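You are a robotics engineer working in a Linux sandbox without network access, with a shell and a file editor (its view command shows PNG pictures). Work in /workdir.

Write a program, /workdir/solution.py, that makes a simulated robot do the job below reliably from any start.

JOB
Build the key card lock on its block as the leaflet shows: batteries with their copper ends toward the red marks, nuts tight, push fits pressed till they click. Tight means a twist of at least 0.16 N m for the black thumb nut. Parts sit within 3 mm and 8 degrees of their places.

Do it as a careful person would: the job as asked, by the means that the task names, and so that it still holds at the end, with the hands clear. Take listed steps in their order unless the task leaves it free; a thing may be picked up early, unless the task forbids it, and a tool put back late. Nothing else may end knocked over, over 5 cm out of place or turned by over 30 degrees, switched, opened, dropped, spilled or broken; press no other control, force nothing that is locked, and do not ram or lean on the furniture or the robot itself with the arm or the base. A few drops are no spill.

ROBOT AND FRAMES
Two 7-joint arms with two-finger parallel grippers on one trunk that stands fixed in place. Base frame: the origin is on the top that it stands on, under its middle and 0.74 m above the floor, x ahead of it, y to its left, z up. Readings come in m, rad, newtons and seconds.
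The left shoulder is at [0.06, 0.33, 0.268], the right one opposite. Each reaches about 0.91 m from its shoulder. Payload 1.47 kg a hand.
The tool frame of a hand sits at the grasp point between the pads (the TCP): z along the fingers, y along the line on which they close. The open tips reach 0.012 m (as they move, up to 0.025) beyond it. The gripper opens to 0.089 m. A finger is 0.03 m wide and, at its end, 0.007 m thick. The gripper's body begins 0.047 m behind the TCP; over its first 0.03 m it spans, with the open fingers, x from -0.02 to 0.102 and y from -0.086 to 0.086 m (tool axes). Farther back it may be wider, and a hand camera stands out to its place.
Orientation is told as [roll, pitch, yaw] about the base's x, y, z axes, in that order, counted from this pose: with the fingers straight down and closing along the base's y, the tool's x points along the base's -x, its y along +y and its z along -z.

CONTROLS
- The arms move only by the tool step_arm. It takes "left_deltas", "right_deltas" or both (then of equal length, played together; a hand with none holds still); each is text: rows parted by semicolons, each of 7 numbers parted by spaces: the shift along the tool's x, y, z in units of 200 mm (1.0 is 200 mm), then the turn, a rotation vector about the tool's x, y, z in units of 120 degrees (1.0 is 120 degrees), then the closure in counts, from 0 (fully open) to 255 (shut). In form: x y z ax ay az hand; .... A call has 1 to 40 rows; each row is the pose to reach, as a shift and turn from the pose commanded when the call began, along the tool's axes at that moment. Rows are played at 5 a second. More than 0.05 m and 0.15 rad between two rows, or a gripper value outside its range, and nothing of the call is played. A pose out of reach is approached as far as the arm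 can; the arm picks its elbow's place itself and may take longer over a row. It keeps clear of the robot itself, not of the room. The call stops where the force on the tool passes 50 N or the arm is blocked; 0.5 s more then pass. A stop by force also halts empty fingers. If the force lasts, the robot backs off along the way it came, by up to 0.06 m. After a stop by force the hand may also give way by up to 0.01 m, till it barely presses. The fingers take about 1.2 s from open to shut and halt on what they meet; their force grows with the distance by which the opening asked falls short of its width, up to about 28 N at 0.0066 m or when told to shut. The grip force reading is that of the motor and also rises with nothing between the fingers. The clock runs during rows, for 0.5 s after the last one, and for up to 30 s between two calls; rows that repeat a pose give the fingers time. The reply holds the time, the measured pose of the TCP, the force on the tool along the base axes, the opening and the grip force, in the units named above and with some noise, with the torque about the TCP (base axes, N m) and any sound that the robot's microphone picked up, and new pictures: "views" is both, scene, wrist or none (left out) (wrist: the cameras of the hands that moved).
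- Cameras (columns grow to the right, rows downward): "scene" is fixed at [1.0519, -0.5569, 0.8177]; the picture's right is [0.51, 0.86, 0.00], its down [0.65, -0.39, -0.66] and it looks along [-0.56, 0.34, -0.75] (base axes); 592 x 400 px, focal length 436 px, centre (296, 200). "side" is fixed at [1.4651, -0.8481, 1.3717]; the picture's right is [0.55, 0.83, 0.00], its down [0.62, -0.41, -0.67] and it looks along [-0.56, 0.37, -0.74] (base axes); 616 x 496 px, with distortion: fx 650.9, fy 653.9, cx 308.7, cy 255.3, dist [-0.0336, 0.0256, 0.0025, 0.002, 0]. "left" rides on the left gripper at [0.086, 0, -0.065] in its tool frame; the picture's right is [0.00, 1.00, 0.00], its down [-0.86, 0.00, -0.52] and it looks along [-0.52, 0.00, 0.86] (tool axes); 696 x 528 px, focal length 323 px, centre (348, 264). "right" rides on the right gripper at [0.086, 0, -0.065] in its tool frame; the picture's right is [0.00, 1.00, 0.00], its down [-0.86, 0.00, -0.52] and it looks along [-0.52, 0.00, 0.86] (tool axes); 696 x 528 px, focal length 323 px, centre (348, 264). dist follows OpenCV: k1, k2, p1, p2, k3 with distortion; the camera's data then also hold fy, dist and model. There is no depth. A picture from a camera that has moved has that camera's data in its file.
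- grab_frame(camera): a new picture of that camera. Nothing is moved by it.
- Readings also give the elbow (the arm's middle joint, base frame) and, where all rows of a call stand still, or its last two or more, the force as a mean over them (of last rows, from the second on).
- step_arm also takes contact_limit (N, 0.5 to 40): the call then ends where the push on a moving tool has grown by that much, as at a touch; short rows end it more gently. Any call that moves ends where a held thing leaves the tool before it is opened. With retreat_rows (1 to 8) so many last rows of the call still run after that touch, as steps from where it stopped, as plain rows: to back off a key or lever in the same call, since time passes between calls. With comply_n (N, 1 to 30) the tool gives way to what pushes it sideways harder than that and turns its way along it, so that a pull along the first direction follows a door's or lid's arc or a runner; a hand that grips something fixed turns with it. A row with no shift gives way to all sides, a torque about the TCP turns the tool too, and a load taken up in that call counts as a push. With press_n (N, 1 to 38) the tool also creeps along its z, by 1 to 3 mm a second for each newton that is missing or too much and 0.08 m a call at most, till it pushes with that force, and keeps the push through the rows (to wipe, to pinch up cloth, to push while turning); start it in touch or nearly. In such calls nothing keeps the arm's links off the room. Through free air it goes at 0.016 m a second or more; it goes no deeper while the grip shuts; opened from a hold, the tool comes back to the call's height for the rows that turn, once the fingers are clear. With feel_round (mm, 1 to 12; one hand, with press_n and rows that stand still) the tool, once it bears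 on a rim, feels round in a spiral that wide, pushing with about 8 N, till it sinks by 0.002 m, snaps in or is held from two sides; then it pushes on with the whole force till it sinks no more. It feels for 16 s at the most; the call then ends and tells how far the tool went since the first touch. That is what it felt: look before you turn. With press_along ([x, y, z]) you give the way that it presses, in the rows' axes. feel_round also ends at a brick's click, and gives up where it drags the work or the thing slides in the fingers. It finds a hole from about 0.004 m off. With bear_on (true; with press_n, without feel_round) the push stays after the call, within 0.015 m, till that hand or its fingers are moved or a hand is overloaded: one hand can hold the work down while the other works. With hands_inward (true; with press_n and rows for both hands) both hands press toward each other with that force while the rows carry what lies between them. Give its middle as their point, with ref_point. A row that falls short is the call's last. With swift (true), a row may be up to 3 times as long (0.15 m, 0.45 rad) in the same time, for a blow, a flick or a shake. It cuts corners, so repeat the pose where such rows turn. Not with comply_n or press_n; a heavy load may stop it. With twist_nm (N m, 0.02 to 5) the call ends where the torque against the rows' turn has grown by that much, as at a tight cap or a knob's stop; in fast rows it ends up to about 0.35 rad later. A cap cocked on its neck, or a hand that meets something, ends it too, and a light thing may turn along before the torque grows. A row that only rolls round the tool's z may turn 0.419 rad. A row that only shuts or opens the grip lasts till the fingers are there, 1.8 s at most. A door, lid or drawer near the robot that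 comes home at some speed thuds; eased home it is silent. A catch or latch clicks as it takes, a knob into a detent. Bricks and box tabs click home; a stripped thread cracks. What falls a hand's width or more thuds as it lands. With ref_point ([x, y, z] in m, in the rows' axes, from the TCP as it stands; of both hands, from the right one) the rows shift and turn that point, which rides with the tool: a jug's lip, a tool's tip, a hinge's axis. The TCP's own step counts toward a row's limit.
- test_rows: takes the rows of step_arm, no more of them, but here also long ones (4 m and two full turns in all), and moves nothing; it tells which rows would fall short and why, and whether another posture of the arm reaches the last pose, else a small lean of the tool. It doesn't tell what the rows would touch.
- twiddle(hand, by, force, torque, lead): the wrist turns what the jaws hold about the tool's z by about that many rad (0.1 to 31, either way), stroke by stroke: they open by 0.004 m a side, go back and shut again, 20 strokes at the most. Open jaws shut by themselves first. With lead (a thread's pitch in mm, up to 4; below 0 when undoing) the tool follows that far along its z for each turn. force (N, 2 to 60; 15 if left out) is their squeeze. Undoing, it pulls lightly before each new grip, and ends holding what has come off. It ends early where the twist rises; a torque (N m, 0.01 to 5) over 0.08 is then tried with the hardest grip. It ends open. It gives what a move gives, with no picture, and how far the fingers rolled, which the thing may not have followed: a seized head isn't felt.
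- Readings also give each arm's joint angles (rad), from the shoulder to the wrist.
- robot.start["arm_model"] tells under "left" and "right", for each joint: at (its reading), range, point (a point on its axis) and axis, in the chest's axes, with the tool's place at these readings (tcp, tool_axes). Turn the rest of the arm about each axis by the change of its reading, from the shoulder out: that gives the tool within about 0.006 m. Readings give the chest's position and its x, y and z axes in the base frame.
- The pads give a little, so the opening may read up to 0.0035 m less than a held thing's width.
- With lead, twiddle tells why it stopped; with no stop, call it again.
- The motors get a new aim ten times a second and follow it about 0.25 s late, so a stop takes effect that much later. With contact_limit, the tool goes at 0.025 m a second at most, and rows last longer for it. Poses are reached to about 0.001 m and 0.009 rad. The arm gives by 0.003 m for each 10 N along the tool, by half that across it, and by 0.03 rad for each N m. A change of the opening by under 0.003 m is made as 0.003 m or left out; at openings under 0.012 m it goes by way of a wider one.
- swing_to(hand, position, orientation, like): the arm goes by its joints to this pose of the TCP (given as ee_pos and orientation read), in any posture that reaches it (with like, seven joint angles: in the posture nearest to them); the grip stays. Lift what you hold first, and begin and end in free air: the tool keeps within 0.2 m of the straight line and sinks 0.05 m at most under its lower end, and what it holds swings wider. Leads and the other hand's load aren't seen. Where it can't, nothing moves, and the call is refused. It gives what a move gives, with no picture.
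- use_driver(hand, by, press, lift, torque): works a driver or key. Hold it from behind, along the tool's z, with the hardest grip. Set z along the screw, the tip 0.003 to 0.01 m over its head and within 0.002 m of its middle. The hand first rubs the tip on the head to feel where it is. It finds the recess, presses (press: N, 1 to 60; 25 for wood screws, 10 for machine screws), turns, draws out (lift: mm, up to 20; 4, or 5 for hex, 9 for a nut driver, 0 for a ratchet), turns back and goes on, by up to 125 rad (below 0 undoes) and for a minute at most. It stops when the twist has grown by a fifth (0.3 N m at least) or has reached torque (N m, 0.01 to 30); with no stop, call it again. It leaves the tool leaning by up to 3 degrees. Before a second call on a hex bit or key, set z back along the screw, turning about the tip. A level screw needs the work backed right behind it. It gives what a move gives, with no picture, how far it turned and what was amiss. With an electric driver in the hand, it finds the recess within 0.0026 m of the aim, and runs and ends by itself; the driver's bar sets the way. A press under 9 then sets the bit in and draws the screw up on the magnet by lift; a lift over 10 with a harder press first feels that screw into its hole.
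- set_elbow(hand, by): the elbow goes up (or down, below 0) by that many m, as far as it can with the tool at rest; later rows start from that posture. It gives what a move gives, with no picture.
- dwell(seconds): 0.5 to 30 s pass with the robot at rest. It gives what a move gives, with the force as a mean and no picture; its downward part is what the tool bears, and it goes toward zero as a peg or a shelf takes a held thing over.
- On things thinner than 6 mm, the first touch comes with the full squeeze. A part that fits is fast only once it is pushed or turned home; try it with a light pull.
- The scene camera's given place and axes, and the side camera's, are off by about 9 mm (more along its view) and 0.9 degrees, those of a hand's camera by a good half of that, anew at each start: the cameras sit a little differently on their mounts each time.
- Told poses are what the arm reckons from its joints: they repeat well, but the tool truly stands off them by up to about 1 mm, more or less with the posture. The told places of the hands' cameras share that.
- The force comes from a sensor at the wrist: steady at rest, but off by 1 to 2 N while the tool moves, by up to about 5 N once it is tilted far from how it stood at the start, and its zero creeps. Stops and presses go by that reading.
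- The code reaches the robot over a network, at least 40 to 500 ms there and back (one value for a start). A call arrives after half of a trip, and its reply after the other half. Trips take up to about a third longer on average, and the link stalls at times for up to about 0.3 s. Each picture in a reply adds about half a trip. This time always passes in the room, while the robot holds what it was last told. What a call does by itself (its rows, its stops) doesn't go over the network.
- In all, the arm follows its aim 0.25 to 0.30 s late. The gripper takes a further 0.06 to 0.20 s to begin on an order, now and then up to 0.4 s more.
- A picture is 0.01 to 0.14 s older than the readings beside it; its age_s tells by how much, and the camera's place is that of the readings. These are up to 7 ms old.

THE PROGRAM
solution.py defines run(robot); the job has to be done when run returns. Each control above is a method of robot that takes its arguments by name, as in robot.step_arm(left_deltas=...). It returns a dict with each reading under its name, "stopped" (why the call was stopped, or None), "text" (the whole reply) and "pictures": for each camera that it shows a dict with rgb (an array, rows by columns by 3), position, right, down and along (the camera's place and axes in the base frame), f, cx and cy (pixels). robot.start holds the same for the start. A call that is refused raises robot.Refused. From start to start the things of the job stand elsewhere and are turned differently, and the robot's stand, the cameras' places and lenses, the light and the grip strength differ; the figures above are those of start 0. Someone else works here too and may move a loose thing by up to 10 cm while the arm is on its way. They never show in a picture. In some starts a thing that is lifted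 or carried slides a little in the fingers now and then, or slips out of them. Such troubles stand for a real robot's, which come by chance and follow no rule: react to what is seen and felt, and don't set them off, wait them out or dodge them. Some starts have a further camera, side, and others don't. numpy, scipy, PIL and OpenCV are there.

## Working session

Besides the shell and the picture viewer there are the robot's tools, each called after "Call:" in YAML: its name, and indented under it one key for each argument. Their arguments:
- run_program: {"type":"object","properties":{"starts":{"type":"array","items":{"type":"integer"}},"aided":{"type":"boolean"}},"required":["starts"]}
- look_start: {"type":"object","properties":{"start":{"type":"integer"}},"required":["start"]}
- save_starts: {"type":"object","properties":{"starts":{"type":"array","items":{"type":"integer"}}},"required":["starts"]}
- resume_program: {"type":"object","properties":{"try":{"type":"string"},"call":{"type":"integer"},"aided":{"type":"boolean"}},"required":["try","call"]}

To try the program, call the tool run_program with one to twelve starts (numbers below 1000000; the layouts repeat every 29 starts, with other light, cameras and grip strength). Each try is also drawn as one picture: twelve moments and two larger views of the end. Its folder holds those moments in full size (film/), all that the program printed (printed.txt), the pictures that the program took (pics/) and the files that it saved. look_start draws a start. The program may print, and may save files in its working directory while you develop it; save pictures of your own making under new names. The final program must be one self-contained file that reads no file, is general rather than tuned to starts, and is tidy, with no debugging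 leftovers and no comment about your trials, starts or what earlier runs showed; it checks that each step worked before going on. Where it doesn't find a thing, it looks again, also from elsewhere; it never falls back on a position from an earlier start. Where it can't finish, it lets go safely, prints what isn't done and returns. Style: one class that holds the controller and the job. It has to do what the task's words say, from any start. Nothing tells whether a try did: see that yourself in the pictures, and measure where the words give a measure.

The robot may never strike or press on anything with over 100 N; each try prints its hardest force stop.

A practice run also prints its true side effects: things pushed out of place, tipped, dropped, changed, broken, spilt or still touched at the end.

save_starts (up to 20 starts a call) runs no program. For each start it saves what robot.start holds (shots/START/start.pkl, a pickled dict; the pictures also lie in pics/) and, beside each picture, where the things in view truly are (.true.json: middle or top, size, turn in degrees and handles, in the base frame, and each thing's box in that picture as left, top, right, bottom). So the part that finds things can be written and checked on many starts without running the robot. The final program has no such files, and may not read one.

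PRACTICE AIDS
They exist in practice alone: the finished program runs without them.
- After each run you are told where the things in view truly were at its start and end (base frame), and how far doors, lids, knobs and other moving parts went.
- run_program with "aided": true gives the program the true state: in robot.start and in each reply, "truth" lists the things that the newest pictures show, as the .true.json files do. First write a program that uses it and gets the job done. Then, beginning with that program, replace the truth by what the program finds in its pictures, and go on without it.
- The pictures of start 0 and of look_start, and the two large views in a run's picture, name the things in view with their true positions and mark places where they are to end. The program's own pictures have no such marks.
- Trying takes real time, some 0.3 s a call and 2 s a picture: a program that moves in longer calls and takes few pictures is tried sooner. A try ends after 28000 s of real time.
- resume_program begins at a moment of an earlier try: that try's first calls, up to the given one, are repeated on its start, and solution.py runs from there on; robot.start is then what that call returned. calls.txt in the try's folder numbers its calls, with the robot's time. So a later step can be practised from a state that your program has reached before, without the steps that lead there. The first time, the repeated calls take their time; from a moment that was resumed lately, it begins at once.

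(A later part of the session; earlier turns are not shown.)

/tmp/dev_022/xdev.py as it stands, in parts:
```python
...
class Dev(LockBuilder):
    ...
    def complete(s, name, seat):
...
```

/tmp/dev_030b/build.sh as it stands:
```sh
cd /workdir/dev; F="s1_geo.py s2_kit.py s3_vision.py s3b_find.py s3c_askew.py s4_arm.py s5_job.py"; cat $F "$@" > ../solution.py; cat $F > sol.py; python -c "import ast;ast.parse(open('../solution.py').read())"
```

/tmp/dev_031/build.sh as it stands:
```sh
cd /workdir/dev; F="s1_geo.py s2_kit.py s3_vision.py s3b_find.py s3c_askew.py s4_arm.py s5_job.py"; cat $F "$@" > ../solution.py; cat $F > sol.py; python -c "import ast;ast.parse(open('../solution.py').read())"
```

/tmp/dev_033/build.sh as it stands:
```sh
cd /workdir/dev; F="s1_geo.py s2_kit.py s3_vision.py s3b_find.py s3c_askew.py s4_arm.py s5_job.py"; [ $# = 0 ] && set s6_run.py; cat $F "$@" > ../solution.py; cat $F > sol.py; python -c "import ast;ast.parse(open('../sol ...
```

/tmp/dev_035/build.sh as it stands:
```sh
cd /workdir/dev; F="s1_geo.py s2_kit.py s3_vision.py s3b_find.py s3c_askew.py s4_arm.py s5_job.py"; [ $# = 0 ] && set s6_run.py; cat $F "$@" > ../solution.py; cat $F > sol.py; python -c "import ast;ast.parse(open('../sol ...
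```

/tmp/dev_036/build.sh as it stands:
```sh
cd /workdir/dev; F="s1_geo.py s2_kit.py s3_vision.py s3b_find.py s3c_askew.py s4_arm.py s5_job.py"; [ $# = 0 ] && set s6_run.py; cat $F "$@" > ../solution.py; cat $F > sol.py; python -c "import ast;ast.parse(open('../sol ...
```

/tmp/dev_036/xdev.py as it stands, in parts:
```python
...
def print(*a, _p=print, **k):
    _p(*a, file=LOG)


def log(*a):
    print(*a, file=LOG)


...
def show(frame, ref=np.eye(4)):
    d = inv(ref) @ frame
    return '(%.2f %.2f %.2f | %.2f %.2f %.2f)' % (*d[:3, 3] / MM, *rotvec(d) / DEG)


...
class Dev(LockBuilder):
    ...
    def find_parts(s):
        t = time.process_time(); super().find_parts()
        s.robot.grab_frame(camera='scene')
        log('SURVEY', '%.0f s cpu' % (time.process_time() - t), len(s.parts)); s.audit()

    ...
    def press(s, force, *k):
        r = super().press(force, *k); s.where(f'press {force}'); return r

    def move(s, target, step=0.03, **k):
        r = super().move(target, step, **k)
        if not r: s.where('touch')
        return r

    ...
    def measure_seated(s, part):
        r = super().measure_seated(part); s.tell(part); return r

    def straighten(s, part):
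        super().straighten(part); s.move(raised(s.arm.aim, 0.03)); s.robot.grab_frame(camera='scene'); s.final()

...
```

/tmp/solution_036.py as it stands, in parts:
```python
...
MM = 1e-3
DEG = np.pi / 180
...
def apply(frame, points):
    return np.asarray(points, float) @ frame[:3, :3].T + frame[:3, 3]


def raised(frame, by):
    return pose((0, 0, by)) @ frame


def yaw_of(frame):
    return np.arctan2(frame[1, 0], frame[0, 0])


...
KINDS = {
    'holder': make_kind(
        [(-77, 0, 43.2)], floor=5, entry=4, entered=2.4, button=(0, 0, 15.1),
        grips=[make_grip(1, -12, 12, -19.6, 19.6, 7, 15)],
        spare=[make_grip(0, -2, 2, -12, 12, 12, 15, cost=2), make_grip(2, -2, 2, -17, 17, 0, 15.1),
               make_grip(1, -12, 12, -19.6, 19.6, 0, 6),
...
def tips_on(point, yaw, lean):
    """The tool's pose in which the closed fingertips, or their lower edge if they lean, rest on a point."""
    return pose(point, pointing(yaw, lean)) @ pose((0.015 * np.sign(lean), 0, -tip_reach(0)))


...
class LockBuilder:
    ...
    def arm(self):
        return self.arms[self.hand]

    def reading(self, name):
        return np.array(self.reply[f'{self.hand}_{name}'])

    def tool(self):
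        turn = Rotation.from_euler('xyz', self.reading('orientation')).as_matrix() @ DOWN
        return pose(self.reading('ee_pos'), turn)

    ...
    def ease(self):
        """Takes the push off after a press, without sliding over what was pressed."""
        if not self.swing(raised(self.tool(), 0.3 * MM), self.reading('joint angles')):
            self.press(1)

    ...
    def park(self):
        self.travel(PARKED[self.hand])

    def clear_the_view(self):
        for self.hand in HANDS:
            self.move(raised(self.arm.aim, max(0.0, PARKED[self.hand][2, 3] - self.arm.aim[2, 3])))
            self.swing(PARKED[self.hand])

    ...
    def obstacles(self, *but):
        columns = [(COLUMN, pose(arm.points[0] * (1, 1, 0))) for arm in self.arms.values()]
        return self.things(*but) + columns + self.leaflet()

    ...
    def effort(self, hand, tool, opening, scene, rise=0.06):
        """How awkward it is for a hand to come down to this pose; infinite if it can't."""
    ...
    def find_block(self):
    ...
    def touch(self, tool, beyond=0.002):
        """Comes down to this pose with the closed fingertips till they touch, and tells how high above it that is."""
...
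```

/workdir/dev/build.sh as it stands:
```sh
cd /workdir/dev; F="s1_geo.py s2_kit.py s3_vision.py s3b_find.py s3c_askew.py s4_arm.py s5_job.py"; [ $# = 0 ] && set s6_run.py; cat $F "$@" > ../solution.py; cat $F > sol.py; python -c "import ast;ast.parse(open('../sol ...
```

```bash
cd /workdir; for r in 011 012 013; do echo == $r; grep -v "^ *$" runs/${r}_start0/printed.txt | cut -c1-200 | tail -42; done | head -130; python3 -c "
from PIL import Image
for k in range(3): print(Image.open(f'tmp/l{k}.png').size)"
```

```text
== 011
   TRUE reader [10.43 -0.15 56.84] yaw -0 tilt 2 [0.055, 0.075]
CHECKPOINT reader call 140
motor found (-61.95 -200.78 -0.07 | 0.05 0.06 72.08) share 0.80
  gripped tool (-60.88 -200.73 30.73 | -0.28 -0.11 -107.73) F [ 0.2 -0.2  0.2] M [0.03 0.04 0.  ] w 32.0 22.5
motor in hand moved (0.51 -0.56 0.36 | -0.17 0.46 0.00) share 0.55
  block moved (0.27 -0.19 0.15 | -0.00 -0.03 0.02) share 0.89
  [150 step_arm] stopped in row 8 (right hand): TOUCH
  touch motor (56.39 0.52 44.27 | 0.12 0.16 0.21) F [0.2 0.1 0.5] M [ 0.01  0.05 -0.01] w 32.0
  press 8 motor (56.52 0.65 44.17 | 0.00 0.16 0.21) F [-3.5 -1.7  6.7] M [-0.04  0.13 -0.04] w 32.0
  press 14 motor (56.64 0.73 44.06 | 0.00 0.16 0.21) F [-6.8 -3.7 13.4] M [-0.08  0.28  0.  ] w 32.0
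  press 20 motor (56.76 0.91 43.96 | 0.00 0.16 0.10) F [-10.5  -5.3  19.8] M [-0.14  0.36 -0.01] w 32.0
  [154 step_arm] heard: snap
  press 26 motor (57.91 0.76 42.46 | 0.01 0.05 -0.02) F [-12.5  -6.   25.5] M [-0.07  0.5  -0.07] w 32.0
  relaxed motor (57.90 0.66 42.46 | 0.01 0.05 -0.02) F [-4.2 -2.2 13.7] M [-0.12  0.33 -0.05] w 32.0
motor lies (58.24 -0.16 43.98 | -0.74 -2.28 -0.45) share 0.71
   TRUE motor [56.12 -0.82 51.61] yaw -0 tilt 0 [0.051, 0.069]
CHECKPOINT motor call 159
follower found (242.84 -31.04 -0.78 | -0.04 0.12 -20.53) share 0.79
  gripped tool (227.60 -24.94 35.85 | -34.69 6.40 155.92) F [-1.7  0.2  2.7] M [ 0.01 -0.12  0.01] w 17.6 0.1
follower in hand moved (1.19 0.09 1.02 | 0.02 -1.27 0.01) share 0.13
  block moved (-0.39 -0.16 -0.05 | -0.13 -0.05 0.03) share 0.85
  [169 step_arm] stopped in row 10 (right hand): TOUCH
  touch follower (100.23 -0.69 43.87 | 0.22 -0.12 -0.21) F [ 0.4  0.5 -0.9] M [ 0.02 -0.13 -0.02] w 17.6
  press 8 follower (101.71 -0.75 37.85 | 0.16 -0.40 -0.35) F [-2.4 -1.1  7.4] M [ 0.03 -0.11  0.  ] w 18.4
  press 14 follower (101.80 -0.61 37.89 | 0.16 -0.52 -0.24) F [-5.9 -2.5 13.5] M [-0.04 -0.03 -0.02] w 18.4
  press 20 follower (101.96 -0.66 37.82 | 0.27 -0.63 -0.24) F [-9.4 -4.3 19.2] M [-0.11  0.05  0.02] w 18.4
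  relaxed follower (101.88 -0.58 37.78 | 0.42 -0.52 -0.29) F [-5.7 -2.4 13.4] M [-0.07  0.   -0.01] w 18.4
follower lies (100.65 0.41 45.61 | -0.86 1.17 -1.67) share 0.35
CHECKPOINT follower call 177
spindle found (242.60 -115.87 -1.53 | 0.20 0.21 1.15) share 0.82
  gripped tool (232.60 -116.05 55.50 | 37.89 0.93 -174.62) F [-0.9  0.  -0.4] M [ 0.06 -0.15  0.  ] w 8.0 27.7
spindle in hand moved (-1.03 0.43 -0.17 | 0.08 1.14 0.08) share 0.51
  block moved (0.14 -0.00 0.23 | -0.05 0.03 0.01) share 0.84
CHECKPOINT spindle_above call 185
  touch spindle (99.32 0.93 41.98 | 0.23 -0.05 -0.04) F [-0.3  1.   2.2] M [ 0.05 -0.13 -0.02] w 8.0
  press 8 spindle (99.95 1.14 41.98 | 0.23 -0.05 -0.04) F [-3.3 -0.6  7.6] M [ 0.01 -0.06 -0.01] w 8.0
  press 14 spindle (101.58 0.98 41.67 | 0.03 -0.57 -0.03) F [-5.1 -1.3 14.4] M [ 0.01 -0.02  0.  ] w 8.0
  press 20 spindle (103.73 1.16 41.49 | 0.13 -1.20 -0.10) F [-5.3 -1.7 19.6] M [ 0.01 -0.15 -0.02] w 8.0
  relaxed spindle (103.80 1.11 41.45 | 0.13 -0.97 -0.09) F [-2.   0.  13.1] M [ 0.05 -0.23 -0.02] w 8.0
spindle lies (98.33 0.61 43.85 | 0.61 -0.23 0.36) share 0.44
   TRUE spindle [102.73   0.58  67.38] yaw 1 tilt 0 [0.051, 0.102]
CHECKPOINT spindle call 195
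== 012
  [14 step_arm] stopped in row 5 (right hand): TOUCH
  touch tool (-79.38 -38.17 64.90 | -0.00 -0.00 -179.94) F [-0.2  0.   0.5] M [-0.02  0.    0.  ] w 0.0 22.7
[[ 0.37 -0.04  0.24]
 [-0.04  0.43  0.09]
 [ 0.24  0.09  0.27]]
[ 0.  0. -3.] moved [ 0.1  0.1 -0.1] F [-3.21 -1.34  6.52] model [0.44 0.15 0.87] [ 0.04  0.3   0.36  2.17 -0.16  0.69  0.36]
[ 0.  0. -6.] moved [ 0.1  0.1 -0.1] F [-6.76 -2.86 13.14] model [0.79 0.24 1.68] [ 0.04  0.3   0.36  2.17 -0.16  0.69  0.36]
[-1.5  0.  -6. ] moved [0.1 0.1 0. ] F [-1.6  -2.17 10.8 ] model [2.1  0.11 2.34] [ 0.04  0.3   0.36  2.17 -0.16  0.69  0.36]
[-1.5 -1.5 -6. ] moved [0.1 0.1 0. ] F [-1.82 -0.16 10.54] model [1.87 0.95 2.4 ] [ 0.04  0.3   0.36  2.17 -0.16  0.69  0.36]
[-3.  -1.5 -9. ] moved [0.1 0.1 0. ] F [-1.89 -0.5  15.34] model [3.01 1.24 3.65] [ 0.04  0.3   0.36  2.18 -0.16  0.69  0.36]
[-4.  -1.5 -9. ] moved [0.  0.1 0.1] F [ 1.01  0.5  14.01] model [3.72 1.43 4.08] [ 0.04  0.29  0.36  2.18 -0.16  0.68  0.36]
[0. 0. 0.] moved [-0.3  0.   0. ] F [-0.09 -0.09  0.64] model [0.12 0.02 0.14] [ 0.04  0.3   0.36  2.17 -0.16  0.69  0.36]
  [24 step_arm] stopped in row 6 (right hand): TOUCH
  touch tool (-80.07 -38.07 64.90 | -0.00 -0.00 -179.94) F [-0.2 -0.2  0.1] M [ 0.02 -0.03  0.01] w 0.0 22.8
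  slanted tool (-81.63 -38.34 65.60 | -4.23 -0.63 179.90) F [16.8  5.6 23.7] M [ 0.02 -0.12  0.02] w 0.0 22.8
  [29 step_arm] stopped in row 6 (right hand): TOUCH
  touch tool (-79.72 -38.43 65.00 | -0.00 -0.00 -179.94) F [-0.1 -0.3  0.2] M [ 0.04  0.   -0.01] w 0.0 22.6
  comply tool (-79.61 -38.34 64.90 | 0.00 0.00 179.83) F [-2.1 -1.  29.4] M [ 0.05 -0.18 -0.02] w 0.0 22.2
  [35 step_arm] stopped in row 5 (right hand): TOUCH
  touch tool (119.80 -38.07 65.00 | 0.27 -0.00 179.83) F [-0.1  0.   0.6] M [-0.01 -0.01  0.  ] w 0.0 22.6
[[ 0.29 -0.15  0.25]
 [-0.15  0.64  0.08]
 [ 0.25  0.08  0.48]]
[ 0.  0. -3.] moved [0.15 0.05 0.  ] F [-3.2  -1.25  4.7 ] model [0.42 0.07 1.35] [ 0.16  0.93  0.26  1.12 -0.23  1.12  0.28]
[ 0.  0. -6.] moved [0.15 0.05 0.  ] F [-6.45 -2.38  9.02] model [0.71 0.18 2.52] [ 0.16  0.93  0.26  1.13 -0.23  1.11  0.28]
[-1.5  0.  -6. ] moved [0.05 0.05 0.  ] F [-1.37 -0.71  7.23] model [1.51 0.36 3.07] [ 0.16  0.92  0.26  1.14 -0.23  1.11  0.28]
[-1.5 -1.5 -6. ] moved [0.05 0.05 0.  ] F [-1.41  0.7   7.15] model [1.27 1.26 3.14] [ 0.16  0.92  0.26  1.14 -0.23  1.1   0.28]
[-3.  -1.5 -9. ] moved [-0.05 -0.05  0.1 ] F [-0.48  0.9  10.37] model [2.31 1.52 4.94] [ 0.16  0.92  0.26  1.15 -0.23  1.1   0.28]
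[-4.  -1.5 -9. ] moved [-0.15 -0.05  0.1 ] F [1.47 0.81 9.92] model [2.79 1.14 5.2 ] [ 0.16  0.92  0.26  1.15 -0.23  1.09  0.28]
[0. 0. 0.] moved [-0.05 -0.05  0.  ] F [0.06 0.1  0.33] model [0.09 0.08 0.18] [ 0.16  0.93  0.26  1.13 -0.23  1.11  0.28]
  [45 step_arm] stopped in row 6 (right hand): TOUCH
  touch tool (120.62 -37.99 65.00 | 0.36 0.18 -179.66) F [-0.2  0.   0.4] M [-0.02 -0.01  0.  ] w 0.0 22.5
  slanted tool (118.97 -38.25 65.70 | 4.22 0.64 -179.71) F [12.2  4.2 27. ] M [-0.07  0.01  0.07] w 0.0 22.4
  [50 step_arm] stopped in row 4 (right hand): TOUCH
  touch tool (119.47 -37.61 65.00 | 0.27 -0.00 179.77) F [ 0.  -0.1  0.4] M [ 0.    0.02 -0.01] w 0.0 22.8
  comply tool (119.58 -37.53 64.90 | -0.18 -0.18 179.94) F [-2.5 -0.9 28.7] M [ 0.07 -0.33 -0.02] w 0.0 21.8
   TRUE nut [  23.37 -200.45    7.  ] yaw -0 tilt 0 [0.008, 0.022]
   TRUE nut [  86.02 -200.67    7.  ] yaw -0 tilt 0 [0.008, 0.022]
== 013
  [26 step_arm] heard: snap
  press 32 reader (10.18 0.41 41.78 | -0.38 -0.68 -0.14) F [ 0.6  0.6 31.7] M [ 0.02  0.29 -0.01] w 22.0
  relaxed reader (9.94 0.28 41.87 | -0.50 -0.79 -0.14) F [2.3 1.2 2.7] M [0.06 0.27 0.02] w 22.0
reader lies (10.65 0.29 42.61 | -0.32 -0.58 0.14) share 0.78
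   TRUE reader [ 9.85 -0.36 53.87] yaw -0 tilt 1 [0.052, 0.072]
  [34 step_arm] stopped in row 6 (right hand): TOUCH
   poke touch [ 7.41 -0.15 63.61] [-0.2 -0.1  1.1]
   poke 8 [ 7.4  -0.02 63.42] [-2.  -1.4  7.9]
   poke 14 [ 7.06 -0.19 63.22] [-2.1 -0.6 14.1]
   poke 20 [ 7.28 -0.21 62.92] [-1.5 -0.3 20.8]
   poke 26 [ 7.27 -0.22 62.82] [-0.1 -0.2 25.7]
   poke 32 [ 7.36 -0.24 62.82] [-0.4  0.4 31.9]
   poke 38 [ 7.33 -0.18 62.72] [ 2.3  1.  36.3]
reader lies (10.60 0.09 41.65 | -0.10 -0.49 1.15) share 0.84
   TRUE reader [10.72 -0.3  52.61] yaw 1 tilt 1 [0.052, 0.071]
CHECKPOINT reader call 45
follower found (244.44 -30.47 -0.93 | 0.05 0.14 -20.93) share 0.82
  gripped tool (240.11 -28.62 33.08 | -34.58 6.45 155.58) F [-0.9 -0.1 -0.1] M [ 0.02 -0.11  0.02] w 26.0 27.4
follower in hand moved (-0.03 -0.29 0.01 | -0.04 0.05 0.34) share 0.46
  block moved (-0.17 -0.33 -0.13 | -0.07 -0.02 -0.01) share 0.87
  [55 step_arm] stopped in row 9 (right hand): TOUCH
  touch follower (98.96 -0.27 45.35 | 0.04 0.08 0.20) F [-1.3  0.1 -0.9] M [ 0.02 -0.16 -0.02] w 26.0
  press 8 follower (98.18 -0.26 43.78 | 0.14 -0.32 0.19) F [-2.7 -0.9  6.7] M [ 0.01 -0.11 -0.01] w 26.0
  press 14 follower (97.88 -0.36 41.73 | 0.30 -0.90 0.26) F [1.5 1.1 9. ] M [ 0.04 -0.18 -0.03] w 26.0
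  press 20 follower (97.95 -0.36 41.74 | 0.30 -1.01 0.26) F [-2.8 -0.9 19.9] M [-0.08 -0.13 -0.03] w 26.0
  relaxed follower (97.79 -0.41 41.81 | 0.40 -0.61 0.31) F [1.4 0.9 1.7] M [ 0.   -0.19 -0.02] w 26.0
follower lies (98.52 -0.33 42.44 | 0.50 -1.09 0.95) share 0.65
   TRUE follower [92.34 -1.13 49.47] yaw 2 tilt 0 [0.051, 0.064]
CHECKPOINT follower call 64
spindle found (243.41 -115.47 -1.28 | 0.16 0.17 2.51) share 0.79
  gripped tool (233.41 -115.95 55.85 | 38.19 1.02 -173.59) F [-0.8  0.2 -0.3] M [ 0.01 -0.13 -0.02] w 8.0 27.9
spindle in hand moved (0.75 0.34 0.30 | 0.06 0.39 0.07) share 0.61
  block moved (-0.06 0.14 -0.01 | -0.01 -0.11 0.00) share 0.86
CHECKPOINT spindle_above call 72
  touch spindle (99.41 -0.22 42.73 | 0.12 -0.08 0.12) F [-2.4 -0.5  2.5] M [ 0.03 -0.11 -0.01] w 8.0
  press 8 spindle (99.56 -0.07 42.72 | 0.22 -0.54 0.17) F [-1.9  0.1  7.9] M [-0.01 -0.15 -0.03] w 8.0
  press 14 spindle (99.86 -0.08 42.71 | 0.22 -0.94 0.06) F [-2.5 -0.9 13. ] M [ 0.   -0.17 -0.02] w 8.0
  press 20 spindle (100.69 0.16 42.55 | 0.37 -1.57 0.13) F [-2.7 -0.7 19.2] M [-0.01 -0.23 -0.02] w 8.0
  relaxed spindle (98.73 -0.30 42.58 | 0.32 -0.77 0.22) F [1.7 0.7 1.4] M [ 0.06 -0.28 -0.01] w 8.0
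spindle lies (98.39 -0.02 45.95 | 1.06 0.40 0.35) share 0.85
   TRUE spindle [97.46 -1.17 67.09] yaw 1 tilt 0 [0.051, 0.102]
CHECKPOINT spindle call 83
(1392, 1056)
(1392, 1056)
(1392, 1056)
```

View /workdir/tmp/l1.png

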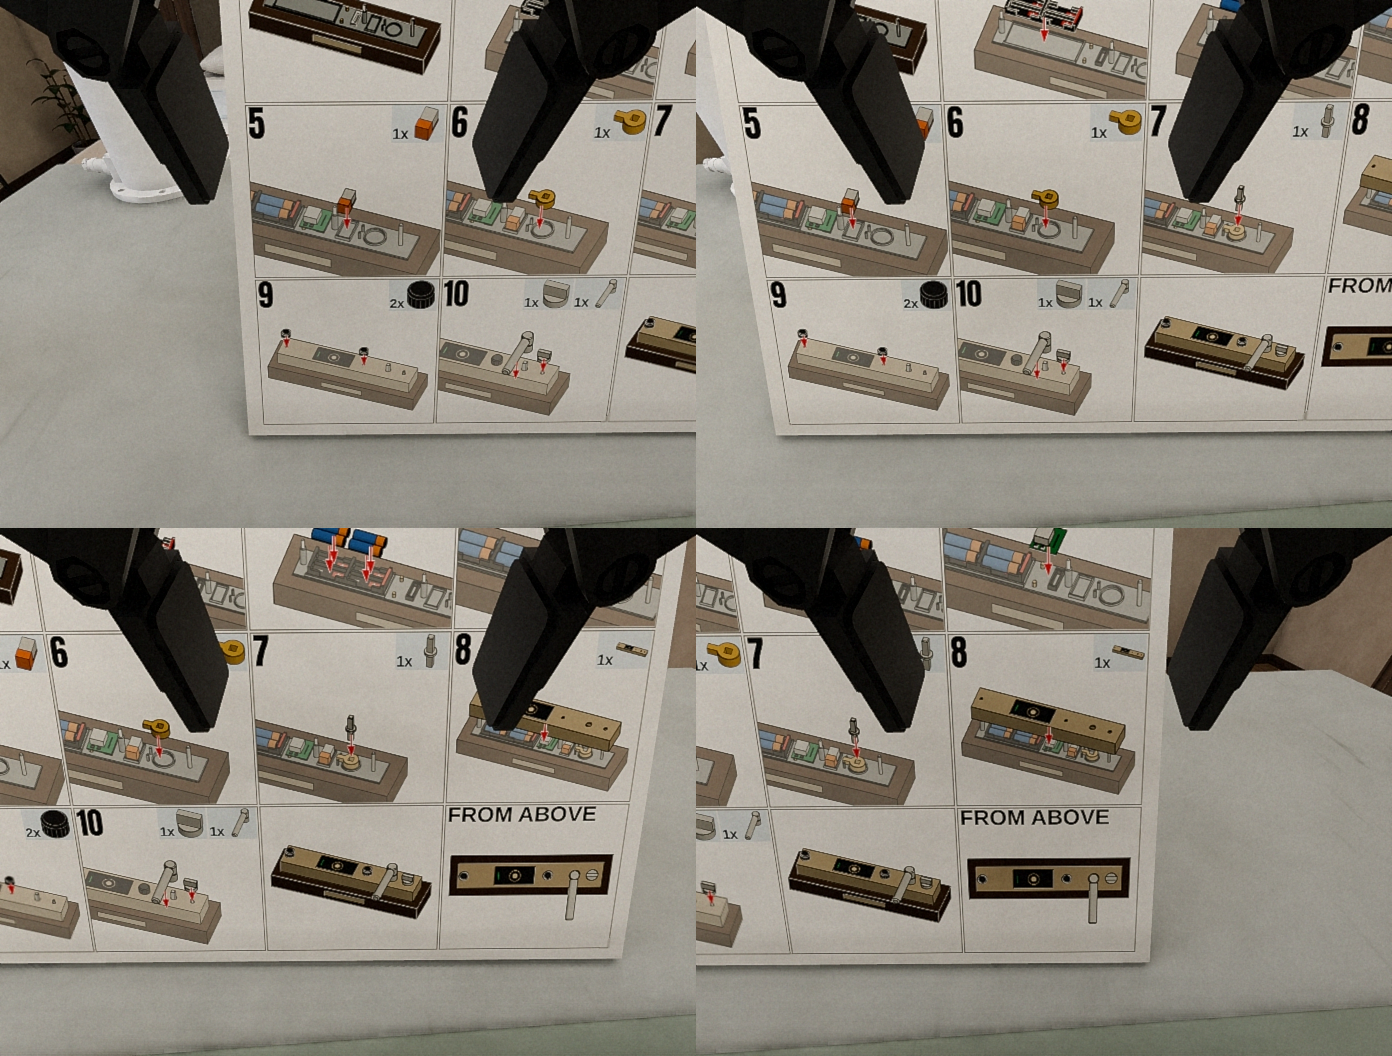

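```bash
cd /workdir; grep -v "^ *$" runs/014_start0/printed.txt | cut -c1-150 | head -40; cat dev/go5.sh; cat dev/x5.py | head -90; sed -n 1,200p dev/xdev.py | grep -n "def \|^class " 
```

```text
  [86 step_arm] stopped in row 6 (right hand): TOUCH
   poke touch [99.46 -0.36 93.13] [0.  0.1 0.5]
   poke 10 [102.04   0.2   93.23] [-0.9 -0.4 10.4]
   poke 25 [107.07   0.29  93.02] [ 1.  -0.3 24.6]
  [89 step_arm] stops so far: 1 | stopped in row 7 (right hand): the arm was blocked; the commanded pose is now the measured one
   poke 38 [115.79   0.49  92.33] [-0.1  0.3  1.8]
  [90 step_arm] stops so far: 1
  [91 step_arm] stops so far: 1
  [92 step_arm] stops so far: 1
   TRUE spindle [97.46 -1.17 67.09] yaw -0 tilt 0 [0.051, 0.102]
  [93 swing_to] stops so far: 1
CHECKPOINT poked call 93
  [94 step_arm] stops so far: 1
cover found (-1.18 -116.63 -0.94 | 0.14 0.14 0.03) share 0.70
  [96 step_arm] stops so far: 1
  [97 step_arm] stops so far: 1
  [98 step_arm] stops so far: 1
  gripped tool (-1.23 -116.14 30.76 | 0.67 -0.57 179.94) F [-0.7 -0.5  0.1] M [ 0.   -0.2  -0.09] w 58.0 27.2
  [99 step_arm] stops so far: 1
  lifted cover (-1.23 -117.28 29.26 | 0.14 0.03 0.03) F [-0.1  0.1 -3.2] M [-0.01 -0.02 -0.01] w 58.0
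  [100 step_arm] stops so far: 1
cover in hand moved (0.03 0.73 0.71 | 0.11 -0.07 0.01) share 0.83
  block moved (0.00 0.00 0.00 | 0.00 0.00 0.00) share 0.00
  [102 step_arm] stops so far: 1
  half cover (-0.28 0.10 70.14 | 0.25 0.07 0.05) F [ 0.   0.  -3.3] M [ 0.    0.01 -0.01] w 58.0
cover in hand moved (0.50 -0.06 -0.05 | -0.15 0.10 -0.01) share 0.81
  block moved (0.00 0.00 0.00 | 0.00 0.00 0.00) share 0.00
CHECKPOINT cover_half call 103
  [104 step_arm] stops so far: 1
  [105 step_arm] stops so far: 1 | stopped in row 16 (right hand): TOUCH
  touch cover (0.17 -0.18 39.99 | 0.10 0.06 0.03) F [-0.5  0.1 -2.8] M [-0.03 -0.11 -0.02] w 58.0
  [106 step_arm] stops so far: 1
  press 8 cover (0.32 -0.12 39.99 | 0.10 0.17 0.03) F [0.1 0.7 3.8] M [ 0.03 -0.45  0.01] w 58.0
  [107 step_arm] stops so far: 1
  press 20 cover (0.08 -0.19 39.68 | 0.04 1.15 0.03) F [-0.5 -1.1 16.8] M [-0.19 -0.21  0.  ] w 58.0
  [108 step_arm] stops so far: 1
  press 30 cover (-0.13 -0.02 36.48 | 0.39 1.89 0.03) F [ 0.5  0.4 23.2] M [-0.05 -0.03 -0.02] w 58.0
  [109 step_arm] stops so far: 1
  relaxed cover (-2.28 -0.26 36.29 | 0.56 2.41 -0.09) F [3.4 0.2 1.1] M [-0.14  0.14 -0.03] w 58.0
  [110 step_arm] stops so far: 1
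python3 -c "
s=open('/workdir/dev/x5.py').read().replace(\"exec(open('/tmp/tests.py').read())\",open('/tmp/tests.py').read()); open('/tmp/x5.py','w').write(s)"
rm -rf /tmp/slots; mkdir -m 777 /tmp/slots; sh /workdir/dev/build.sh xdev.py /tmp/x5.py; date

def slot():
    for k in range(100):
        try: os.mkdir(f'/tmp/slots/{k}'); return k
        except FileExistsError: pass

class X(Dev):
    most, longest, drop = 8, 1600, None
    def line_up(s, part):
        if s.drop is not None:
            share, s.drop = s.drop, None
            if isinstance(share, tuple):
                s.travel(pose(apply(s.block, np.array(share) * MM) - apply(part.frame, part.shape.centre)) @ s.arm.aim)
            elif share > 0:
                stops = s.route(s.over(part, part.kind.entry + 0.012), CRUISE + 0.028 * (share > 0.5))
                at = between(stops[0], stops[-1], share)
                s.travel(at) if share > 0.05 else s.move(at)
            tip = RNG.uniform(-1, 1, 3) * (0.5, 0.5, 0.3) * min(1, 0.03 / part.shape.radius)
            at = pose(apply(part.frame, part.shape.centre) + (*RNG.uniform(-0.015, 0.015, 2), 0.004), tip) @ pose(-apply(part.frame, part.shape.centre)) @ s.arm.aim
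            if strain(s.arm, posture(s.arm, at)) < 2 and clearance(s.obstacles(part), riding(s.load(), at)) > 0.003: s.move(at)
            log('DROP', part.name, share, show(part.frame, s.block))
            s.held = None; s.set_opening(float(s.reading('gripper_width')) + 0.008); s.lose(part, 'was dropped')
        super().line_up(part)

    def flip(s, name, x, y):
        part = s.loose(name[:-1])[int(name[-1])]; old = part.frame
        part.frame = s.put(name, (0.966, 0, 0.259), x, y, 0, 0); s.forget(part); s.find_again('nut', 0)
        s.put('nut1', (0.259, 0, -0.966), x, y, 0, 0); s.loose('nut')[1].frame = old

    def put(s, name, up, x, y, yaw, rise):
        name, k = (name[:-1], int(name[-1])) if name[-1].isdigit() else (name, 0)
        part = s.loose(name)[k]; old = part.frame
        for turn in (0, 30, -30, 60, -60, 90, -90, 135, -135, 180):
            plan = s.plan(part, [s.block @ flat(x * MM, y * MM, rise * MM - MAT_TOP, (yaw + turn) * DEG) @ lie(name, a @ up) for a in part.kind.alike[:1 + 11 * (name == 'nut')]], True)
            if plan: break
        else: raise RuntimeError('no plan for the set-up')
        s.hover(part, plan); part.frame = s.confirm(part, False); s.take(part, plan); s.move(raised(s.arm.aim, 0.022), 0.008); part.home = plan.place; s.let_go()
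        s.move(raised(s.arm.aim, 0.05)); part.frame = old; return plan.place

    def shove(s, name, y):
        part = s.loose(name)[0]; way = s.block[:3, 1] * np.sign(y)
        point = apply(part.frame, (0, -np.sign(y) * part.shape.high[1], part.shape.high[2]))
        s.touch(tips_on(point - 0.003 * way - (0, 0, MM), np.arctan2(way[1], way[0]) + np.pi, 30 * DEG), 0.008)
        s.press(8, line(s.arm.aim, pose(way * abs(y) * MM) @ s.arm.aim, 0.002))
        s.move(raised(s.arm.aim, 0.04), 0.01)

U = (0, 0, 1); RNG = np.random.default_rng()
def R(*names): return [('mount', n, round(RNG.uniform(0.1, 1), 2) if RNG.random() < 0.6 else 0.02) for n in names]
def M(*names): return [('mount', n, None) for n in names]
def D(name, share): return [('mount', name, share)]
exec(open('/tmp/tests.py').read())

def run(robot):
    import traceback
    try:
        b = [t['centre'] for t in things_of(robot.start['truth']) if t['name'] == 'lock test block']
        tests = [v for k, v in TESTS.items() if b and np.hypot(*np.subtract(k, b[0][:2])) < 0.003]
        if not tests:
            d = Dev(robot); d.most, d.longest = 7, 1800; d.run(); return log('END', d.reply['time_s'])
        d = X(robot); d.clear_the_view(); d.find_block(); d.find_parts()
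        for how, name, *a in tests[0]:
            log('TEST', how, name, a, '%.0f s' % d.reply['time_s']); d.mishaps = 0
            try:
                if how == 'mount':
                    d.drop = a[0]; seats = KINDS[name].seats[::-1 if name == 'nut' else 1]
                    part = d.complete(name, seats[sum(p.name == name and p.seat is not None for p in d.parts)]); d.measure_seated(part); log('MOUNTED', name)
                    if name == 'lever': d.straighten(part)
                else:
                    getattr(d, how)(name, *a); d.robot.grab_frame(camera='scene'); d.audit()
            except (RuntimeError, TimeoutError) as e:
                log('FAILED', name, repr(e)); d.let_go()
            if d.reply['time_s'] > d.longest: break
        log('END', d.reply['time_s'])
    except Exception:
        log(traceback.format_exc()); print('EXC')
10:def print(*a, _p=print, **k):
14:def log(*a):
18:class Spy:
19:    def __init__(s, robot, count=0):
23:    def __getattr__(s, name):
24:        def call(**kw):
38:def things_of(truth):
42:def true_frame(t, shape):
48:def show(frame, ref=np.eye(4)):
53:def shape_name(shape):
61:def fit(views, shape, frame, others=(), sigmas=ON_TABLE, about=None, windows=(4, 2.5, 1.5, 1)):
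71:class Dev(LockBuilder):
72:    def __init__(s, robot, state=None):
82:    def from_truth(s):
92:    def look(s):
103:    def audit(s):
110:    def find_parts(s):
115:    def inspect(s, name, guess):
122:    def forget(s, part):
125:    def drag(s, part):
128:    def shunt(s, part, shunned):
131:    def find_again(s, name, attempt):
136:    def mount(s, name, seat):
149:    def confirm(s, part, least):
155:    def checkpoint(s, name):
162:    def tell(s, part, label='TRUE', axes=None):
168:    def where(s, label):
173:    def plan(s, part, *a, **k):
179:    def press(s, force, *k):
182:    def move(s, target, step=0.03, **k):
187:    def take(s, part, plan):
190:    def measure_seated(s, part):
193:    def straighten(s, part):
196:    def final(s):
```

```bash
cd /workdir; sed -n 1,36p dev/xdev.py; sed -n 160,186p dev/xdev.py; cat > dev/x6.py <<'EOF'

class X(Dev):
    def hard(s, part, label):
        for force in (12, 21, 30, 38, 38):
            s.clicked = False; s.press(force)
            log('HARD', label, force, 'F', s.reading('force').round(1), 'tool', show(s.tool(), s.block), 'CLICK' * s.clicked)
        s.ease(); s.clicked = True
    def insert(s, part):
        super().insert(part)
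        if part.name == 'spindle': s.hard(part, 'spindle in grip')
    def poke_hard(s, part, at):
        point = apply(s.block, np.array(at) * MM)
        tools = [tips_on(point, yaw_of(s.block) + yaw * DEG, 0) for yaw in range(0, 360, 90)]
        log('touch', s.touch(min(tools, key=lambda t: s.effort(s.hand, raised(t, 0.002), 0, s.obstacles(part)))))
        s.hard(part, part.name); s.move(raised(s.arm.aim, 0.04))

def run(robot):
    import traceback
    try:
        d = X(robot); d.clear_the_view(); d.find_block(); d.find_parts()
        for name, at in (('follower', (99, 0, 56.2)), ('spindle', None), ('cover', (0, 0, 74.5)), ('lever', (99, 0, 116.8))):
            part = d.complete(name, KINDS[name].seats[0]); d.measure_seated(part)
            if name == 'lever': d.straighten(part)
            if at: d.poke_hard(part, at)
        d.straighten(part); d.park()
    except Exception:
        log(traceback.format_exc()); print('EXC')
EOF
sh dev/build.sh xdev.py x6.py
```

```text
# ================================================================ dev only
import pickle, os, time, functools
np.set_printoptions(precision=2, suppress=True, linewidth=200)
TRUE_NAMES = {'battery holder': 'holder', 'lock battery': 'battery', 'card reader module': 'reader', 'clutch motor': 'motor',
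              'brass follower': 'follower', 'square spindle': 'spindle', 'lock cover': 'cover', 'black thumb nut': 'nut',
              'privacy turn': 'turn', 'lever handle': 'lever'}
LOG = open('dev.txt', 'a', buffering=1)


def print(*a, _p=print, **k):
    _p(*a, file=LOG)


def log(*a):
    print(*a, file=LOG)


class Spy:
    def __init__(s, robot, count=0):
        s.robot, s.count, s.start, s.truth = robot, count, robot.start, robot.start.get('truth')
        s.Refused = robot.Refused

    def __getattr__(s, name):
        def call(**kw):
            try: r = getattr(s.robot, name)(**kw)
            except s.Refused as e:
                log('    REFUSED', name, e, str(kw)[:300]); raise
            s.count += 1
            if r.get('truth'): s.truth = r['truth']
            open('log.txt', 'a').write(f'#### {s.count} {name} {str(kw)[-330:]}\n' + r['text'] + '\n')
            extra = [l for l in r['text'].split('\n') if l and not l.startswith(('left_', 'right_', 'chest', 'time_s', 'left joints', 'right joints', 'stops so far'))]
            if name != 'grab_frame' and extra:
                log(f'    [{s.count} {name}]', ' | '.join(extra).replace("the force on the tool changed by as much as was asked; the commanded pose now lies on the row's line, as far along as the tool got", 'TOUCH')[:420])
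            return r
        return call

        log(f'CHECKPOINT {name} call {s.count}')

    def tell(s, part, label='TRUE', axes=None):
        axes = s.block if axes is None else axes
        for t in things_of(s.robot.truth):
            if TRUE_NAMES.get(t['name']) == part.name and np.linalg.norm(np.array(t['centre']) - apply(part.frame, part.shape.centre)) < 0.016 + 0.03 * (part.name not in ('battery',)):
                log('   ', label, part.name, 'off by', ((t['centre'] - apply(part.frame, part.shape.centre)) @ axes[:3, :3] / MM).round(1), 'yaw %.0f' % (wrap(t['yaw'] * DEG - yaw_of(part.frame)) / DEG), 'tilt', t['tilt'])

    def where(s, label):
        p = s.held
        at = show(p.frame, s.seat_now(p) if hasattr(p, 'goal') else s.block) if p else 'tip ' + str(apply(inv(s.block) @ s.tool(), (0, 0, tip_reach(0))) / MM)
        log('   ', label, at, 'F', s.reading('force'), 'M', s.reading('moment'), 'w %.1f' % (s.reading('gripper_width') / MM))

    def plan(s, part, *a, **k):
        t = time.process_time(); p = super().plan(part, *a, **k)
        if p: log(f'PLAN {part.name} {p.hand} cost {p.cost:.2f} lean {slant((part.frame @ p.grasp)[:3, 2]) / DEG:.0f}/{slant((p.place @ p.grasp)[:3, 2]) / DEG:.0f} x-axis', (inv(s.block) @ p.place @ p.grasp)[:3, 0], 'tip', apply(p.grasp, (0, 0, tip_reach(p.grip.width))) / MM, 'slack %.0f' % (p.slack / MM), '%.1f s' % (time.process_time() - t), 'at %.0f s' % s.reply['time_s'])
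        else: log('PLAN none', part.name)
        return p

    def press(s, force, *k):
        r = super().press(force, *k); s.where(f'press {force}'); return r

    def move(s, target, step=0.03, **k):
        r = super().move(target, step, **k)
        if not r: s.where('touch')
        return r
```

Call:
run_program:
  starts: [9,20,22,49]
  aided: true

```text
start 9: the program ran to its end; ended at 390 s after 247 calls; force stops 2, the hardest at 62 N; side effects: none; picture: runs/037_start9/film.png
truly, at the start (base frame, m): lock test block middle [0.528, 0.159, 0.051], turned 81.0 degrees; brass follower middle [0.594, 0.391, 0.015], turned 61.0 degrees; square spindle middle [0.681, 0.382, 0.033], turned 81.0 degrees; lock cover middle [0.643, 0.14, 0.025], turned 81.0 degrees; battery holder middle [0.635, -0.147, 0.016], turned 85.0 degrees; lock battery middle [0.503, -0.171, 0.015], turned 81.0 degrees; lock battery middle [0.516, -0.087, 0.015], turned -99.0 degrees; lock battery middle [0.557, -0.18, 0.015], turned -99.0 degrees; lock battery middle [0.571, -0.096, 0.015], turned 81.0 degrees; card reader module middle [0.703, -0.01, 0.019], turned 81.0 degrees; clutch motor middle [0.716, 0.068, 0.017], turned 151.0 degrees; black thumb nut middle [0.729, 0.152, 0.015], turned 81.0 degrees; black thumb nut middle [0.739, 0.213, 0.015], turned 81.0 degrees; lever handle middle [0.662, 0.461, 0.029], turned 81.0 degrees; privacy turn middle [0.75, 0.28, 0.02], turned 111.0 degrees; door lock leaflet middle [0.29, 0.328, 0.133], turned 88.0 degrees
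truly, at the end (base frame, m): lock test block middle [0.528, 0.159, 0.051], turned 81.0 degrees; brass follower middle [0.543, 0.252, 0.058], turned 81.0 degrees; square spindle middle [0.546, 0.257, 0.077], turned 81.0 degrees; lock cover middle [0.529, 0.16, 0.065], turned 81.0 degrees; battery holder middle [0.635, -0.147, 0.016], turned 85.0 degrees; lock battery middle [0.503, -0.171, 0.015], turned 81.0 degrees; lock battery middle [0.516, -0.087, 0.015], turned -99.0 degrees; lock battery middle [0.557, -0.18, 0.015], turned -99.0 degrees; lock battery middle [0.571, -0.096, 0.015], turned 81.0 degrees; card reader module middle [0.703, -0.01, 0.019], turned 81.0 degrees; clutch motor middle [0.716, 0.068, 0.017], turned 151.0 degrees; black thumb nut middle [0.729, 0.152, 0.015], turned 81.0 degrees; black thumb nut middle [0.739, 0.213, 0.015], turned 81.0 degrees; lever handle middle [0.596, 0.25, 0.1], turned 81.0 degrees; privacy turn middle [0.75, 0.28, 0.02], turned 111.0 degrees

start 20: the program ran to its end; ended at 372 s after 202 calls; force stops 0; side effects: none; picture: runs/037_start20/film.png
truly, at the start (base frame, m): lock test block middle [0.486, -0.204, 0.051], turned 96.0 degrees; brass follower middle [0.49, 0.038, 0.015], turned 76.0 degrees; square spindle middle [0.576, 0.052, 0.033], turned 96.0 degrees; lock cover middle [0.603, -0.192, 0.025], turned 96.0 degrees; battery holder middle [0.669, -0.472, 0.016], turned 100.0 degrees; lock battery middle [0.547, -0.529, 0.015], turned 96.0 degrees; lock battery middle [0.539, -0.445, 0.015], turned -84.0 degrees; lock battery middle [0.602, -0.524, 0.015], turned -84.0 degrees; lock battery middle [0.594, -0.439, 0.015], turned 96.0 degrees; card reader module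 middle [0.699, -0.322, 0.019], turned 96.0 degrees; clutch motor middle [0.691, -0.243, 0.017], turned 166.0 degrees; black thumb nut middle [0.683, -0.159, 0.015], turned 96.0 degrees; black thumb nut middle [0.676, -0.097, 0.015], turned 96.0 degrees; lever handle middle [0.537, 0.123, 0.029], turned 96.0 degrees; privacy turn middle [0.669, -0.029, 0.02], turned 126.0 degrees; door lock leaflet middle [0.218, -0.26, 0.133], turned 97.0 degrees
truly, at the end (base frame, m): lock test block middle [0.487, -0.204, 0.051], turned 96.0 degrees; brass follower middle [0.477, -0.11, 0.058], turned 96.0 degrees; square spindle middle [0.478, -0.104, 0.077], turned 96.0 degrees; lock cover middle [0.487, -0.203, 0.065], turned 95.0 degrees; battery holder middle [0.669, -0.472, 0.016], turned 100.0 degrees; lock battery middle [0.548, -0.529, 0.015], turned 96.0 degrees; lock battery middle [0.539, -0.445, 0.015], turned -84.0 degrees; lock battery middle [0.602, -0.524, 0.015], turned -84.0 degrees; lock battery middle [0.594, -0.439, 0.015], turned 96.0 degrees; card reader module middle [0.699, -0.322, 0.019], turned 96.0 degrees; clutch motor middle [0.691, -0.243, 0.017], turned 166.0 degrees; black thumb nut middle [0.683, -0.159, 0.015], turned 96.0 degrees; black thumb nut middle [0.676, -0.097, 0.015], turned 96.0 degrees; lever handle middle [0.529, -0.099, 0.1], turned 96.0 degrees; privacy turn middle [0.67, -0.029, 0.02], turned 126.0 degrees

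start 22: the program ran to its end; ended at 359 s after 205 calls; force stops 0; side effects: none; picture: runs/037_start22/film.png
truly, at the start (base frame, m): lock test block middle [0.474, 0.083, 0.051], turned 164.0 degrees; brass follower middle [0.251, 0.175, 0.015], turned 144.0 degrees; square spindle middle [0.269, 0.26, 0.033], turned 164.0 degrees; lock cover middle [0.506, 0.195, 0.025], turned 164.0 degrees; battery holder middle [0.79, 0.155, 0.016], turned 168.0 degrees; lock battery middle [0.799, 0.02, 0.015], turned 164.0 degrees; lock battery middle [0.717, 0.043, 0.015], turned -16.0 degrees; lock battery middle [0.814, 0.073, 0.015], turned -16.0 degrees; lock battery middle [0.732, 0.096, 0.015], turned 164.0 degrees; card reader module middle [0.662, 0.238, 0.019], turned 164.0 degrees; clutch motor middle [0.586, 0.259, 0.017], turned -126.0 degrees; black thumb nut middle [0.504, 0.282, 0.015], turned 164.0 degrees; black thumb nut middle [0.444, 0.299, 0.015], turned 164.0 degrees; lever handle middle [0.189, 0.251, 0.029], turned 164.0 degrees; privacy turn middle [0.379, 0.317, 0.02], turned -166.0 degrees; door lock leaflet middle [0.354, -0.122, 0.133], turned 166.0 degrees
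truly, at the end (base frame, m): lock test block middle [0.474, 0.083, 0.051], turned 164.0 degrees; brass follower middle [0.384, 0.108, 0.058], turned 164.0 degrees; square spindle middle [0.379, 0.11, 0.077], turned 164.0 degrees; lock cover middle [0.474, 0.083, 0.065], turned 164.0 degrees; battery holder middle [0.79, 0.155, 0.016], turned 168.0 degrees; lock battery middle [0.799, 0.02, 0.015], turned 164.0 degrees; lock battery middle [0.717, 0.043, 0.015], turned -16.0 degrees; lock battery middle [0.814, 0.073, 0.015], turned -16.0 degrees; lock battery middle [0.732, 0.096, 0.015], turned 164.0 degrees; card reader module middle [0.662, 0.238, 0.019], turned 164.0 degrees; clutch motor middle [0.586, 0.259, 0.017], turned -126.0 degrees; black thumb nut middle [0.504, 0.282, 0.015], turned 164.0 degrees; black thumb nut middle [0.444, 0.299, 0.015], turned 164.0 degrees; lever handle middle [0.393, 0.159, 0.101], turned 164.0 degrees; privacy turn middle [0.379, 0.317, 0.02], turned -166.0 degrees

start 49: the program ran to its end; ended at 409 s after 205 calls; force stops 0; side effects: none; picture: runs/037_start49/film.png
truly, at the start (base frame, m): lock test block middle [0.486, -0.204, 0.051], turned 96.0 degrees; brass follower middle [0.49, 0.037, 0.015], turned 76.0 degrees; square spindle middle [0.576, 0.051, 0.033], turned 96.0 degrees; lock cover middle [0.602, -0.192, 0.025], turned 96.0 degrees; battery holder middle [0.669, -0.472, 0.016], turned 100.0 degrees; lock battery middle [0.547, -0.529, 0.015], turned 96.0 degrees; lock battery middle [0.539, -0.445, 0.015], turned -84.0 degrees; lock battery middle [0.602, -0.524, 0.015], turned -84.0 degrees; lock battery middle [0.593, -0.439, 0.015], turned 96.0 degrees; card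 reader module middle [0.699, -0.322, 0.019], turned 96.0 degrees; clutch motor middle [0.691, -0.244, 0.017], turned 166.0 degrees; black thumb nut middle [0.683, -0.159, 0.015], turned 96.0 degrees; black thumb nut middle [0.676, -0.097, 0.015], turned 96.0 degrees; lever handle middle [0.537, 0.123, 0.029], turned 96.0 degrees; privacy turn middle [0.669, -0.03, 0.02], turned 126.0 degrees; door lock leaflet middle [0.218, -0.26, 0.133], turned 97.0 degrees
truly, at the end (base frame, m): lock test block middle [0.487, -0.204, 0.051], turned 96.0 degrees; brass follower middle [0.477, -0.111, 0.058], turned 96.0 degrees; square spindle middle [0.478, -0.105, 0.077], turned 96.0 degrees; lock cover middle [0.487, -0.203, 0.065], turned 95.0 degrees; battery holder middle [0.669, -0.472, 0.016], turned 100.0 degrees; lock battery middle [0.547, -0.529, 0.015], turned 96.0 degrees; lock battery middle [0.539, -0.445, 0.015], turned -84.0 degrees; lock battery middle [0.602, -0.524, 0.015], turned -84.0 degrees; lock battery middle [0.594, -0.439, 0.015], turned 96.0 degrees; card reader module middle [0.699, -0.322, 0.019], turned 96.0 degrees; clutch motor middle [0.691, -0.244, 0.017], turned 166.0 degrees; black thumb nut middle [0.683, -0.159, 0.015], turned 96.0 degrees; black thumb nut middle [0.676, -0.097, 0.015], turned 96.0 degrees; lever handle middle [0.528, -0.1, 0.1], turned 96.0 degrees; privacy turn middle [0.67, -0.03, 0.02], turned 126.0 degrees
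```

```bash
cd /workdir; sh dev/build.sh; cmp solution.py /tmp/solution_036.py; for n in 9 20 22 49; do echo == $n; grep -h "HARD.* 38 \|CLICK\|snap\|Traceback\|Error" runs/037_start$n/dev.txt | cut -c1-150; done
```

```text
== 9
HARD follower 38 F [-0.5  0.5 37.3] tool (99.01 -1.62 79.93 | 1.18 -179.95 0.62) 
HARD follower 38 F [ 0.  -0.6 38.6] tool (99.00 -1.52 79.93 | 1.18 -179.83 0.71) 
HARD spindle in grip 38 F [-0.9  0.   1.4] tool (98.78 -0.29 94.35 | 179.49 -0.37 0.38) 
HARD spindle in grip 38 F [-1.1  0.3 35.5] tool (98.85 -0.68 94.25 | 179.61 -0.37 0.38) 
HARD cover 38 F [ 1.  -0.4 38.1] tool (-0.16 1.09 98.28 | -0.13 -179.95 2.95) 
HARD cover 38 F [ 0.9 -0.2 38. ] tool (-0.16 1.09 98.28 | -0.13 -179.95 2.95) 
    [205 step_arm] heard: snap
HARD lever 38 F [-1.7 -0.2 37.5] tool (97.91 2.24 140.93 | -0.33 179.61 -0.21) 
HARD lever 38 F [-0.9 -0.7 36.8] tool (98.20 4.21 140.83 | -0.15 179.61 -0.48) 
== 20
HARD follower 38 F [-0.4  1.2 37.8] tool (99.02 -1.28 79.69 | 0.16 -179.88 0.79) 
HARD follower 38 F [ 1.5  2.  36.6] tool (99.02 -1.28 79.69 | 0.25 -179.88 1.06) 
HARD spindle in grip 38 F [-1.9  0.3 37.8] tool (98.66 0.04 94.56 | 125.99 -126.80 2.20) 
HARD spindle in grip 38 F [-0.3  0.8 36.7] tool (98.59 0.25 94.56 | 125.93 -126.62 2.45) 
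HARD cover 38 F [-1.7 -0.7 39. ] tool (-0.28 0.71 98.10 | -0.27 179.96 -2.87) 
HARD cover 38 F [ 0.1  1.7 37.6] tool (-0.37 0.82 98.00 | -0.27 179.84 -3.14) 
    [160 step_arm] heard: snap
HARD lever 38 F [-2.2  0.6 37.1] tool (99.48 6.27 140.75 | 0.15 -179.82 0.40) 
HARD lever 38 F [ 0.4  1.3 37.6] tool (99.20 7.51 140.55 | 0.15 -179.82 0.49) 
== 22
HARD follower 38 F [-1.5 -0.4 38.4] tool (98.99 0.20 80.26 | -0.11 -179.79 -0.18) 
HARD follower 38 F [ 0.7 -0.1 37.6] tool (98.99 0.20 80.26 | -0.11 -179.79 -0.18) 
HARD spindle in grip 38 F [-0.2  0.  37.4] tool (97.17 0.40 94.42 | 1.80 173.58 -0.10) 
HARD spindle in grip 38 F [ 0.   0.  37.3] tool (97.17 0.40 94.42 | 1.80 173.58 -0.10) 
HARD cover 38 F [-0.7  0.8 39.2] tool (-0.36 0.47 97.67 | 0.07 -179.87 -0.19) 
HARD cover 38 F [ 1.4  0.4 38.3] tool (-0.27 0.50 97.67 | 0.07 -179.82 -0.19) 
    [163 step_arm] heard: snap
HARD lever 38 F [ 0.6 -0.6 36.9] tool (95.93 5.59 141.05 | -0.24 178.56 0.87) 
HARD lever 38 F [-0.2 -0.3 39. ] tool (96.03 5.61 141.05 | -0.06 178.56 0.87) 
== 49
HARD follower 38 F [-1.2 -0.2 38.8] tool (99.79 -0.94 79.71 | 0.20 -179.77 0.61) 
HARD follower 38 F [ 1.   1.2 39.2] tool (99.70 -0.83 79.71 | 0.11 -179.83 0.97) 
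HARD spindle in grip 38 F [ 1.2  1.1 34.4] tool (99.58 -0.35 93.75 | 179.90 -0.95 0.84) 
HARD spindle in grip 38 F [-1.3  0.8 38.8] tool (99.79 -0.27 93.75 | 179.61 -0.68 0.30) 
HARD cover 38 F [ 1.6  0.5 36.2] tool (-0.30 1.03 98.21 | 0.31 179.83 -2.15) 
HARD cover 38 F [ 0.5  0.2 38.4] tool (-0.30 1.03 98.11 | 0.31 179.83 -2.15) 
    [163 step_arm] heard: snap
HARD lever 38 F [-1.2 -0.2 36.7] tool (99.35 5.31 140.95 | -0.30 179.78 -0.05) 
HARD lever 38 F [ 0.3  0.  37.6] tool (99.32 7.03 140.75 | -0.30 179.72 -0.50) 
```

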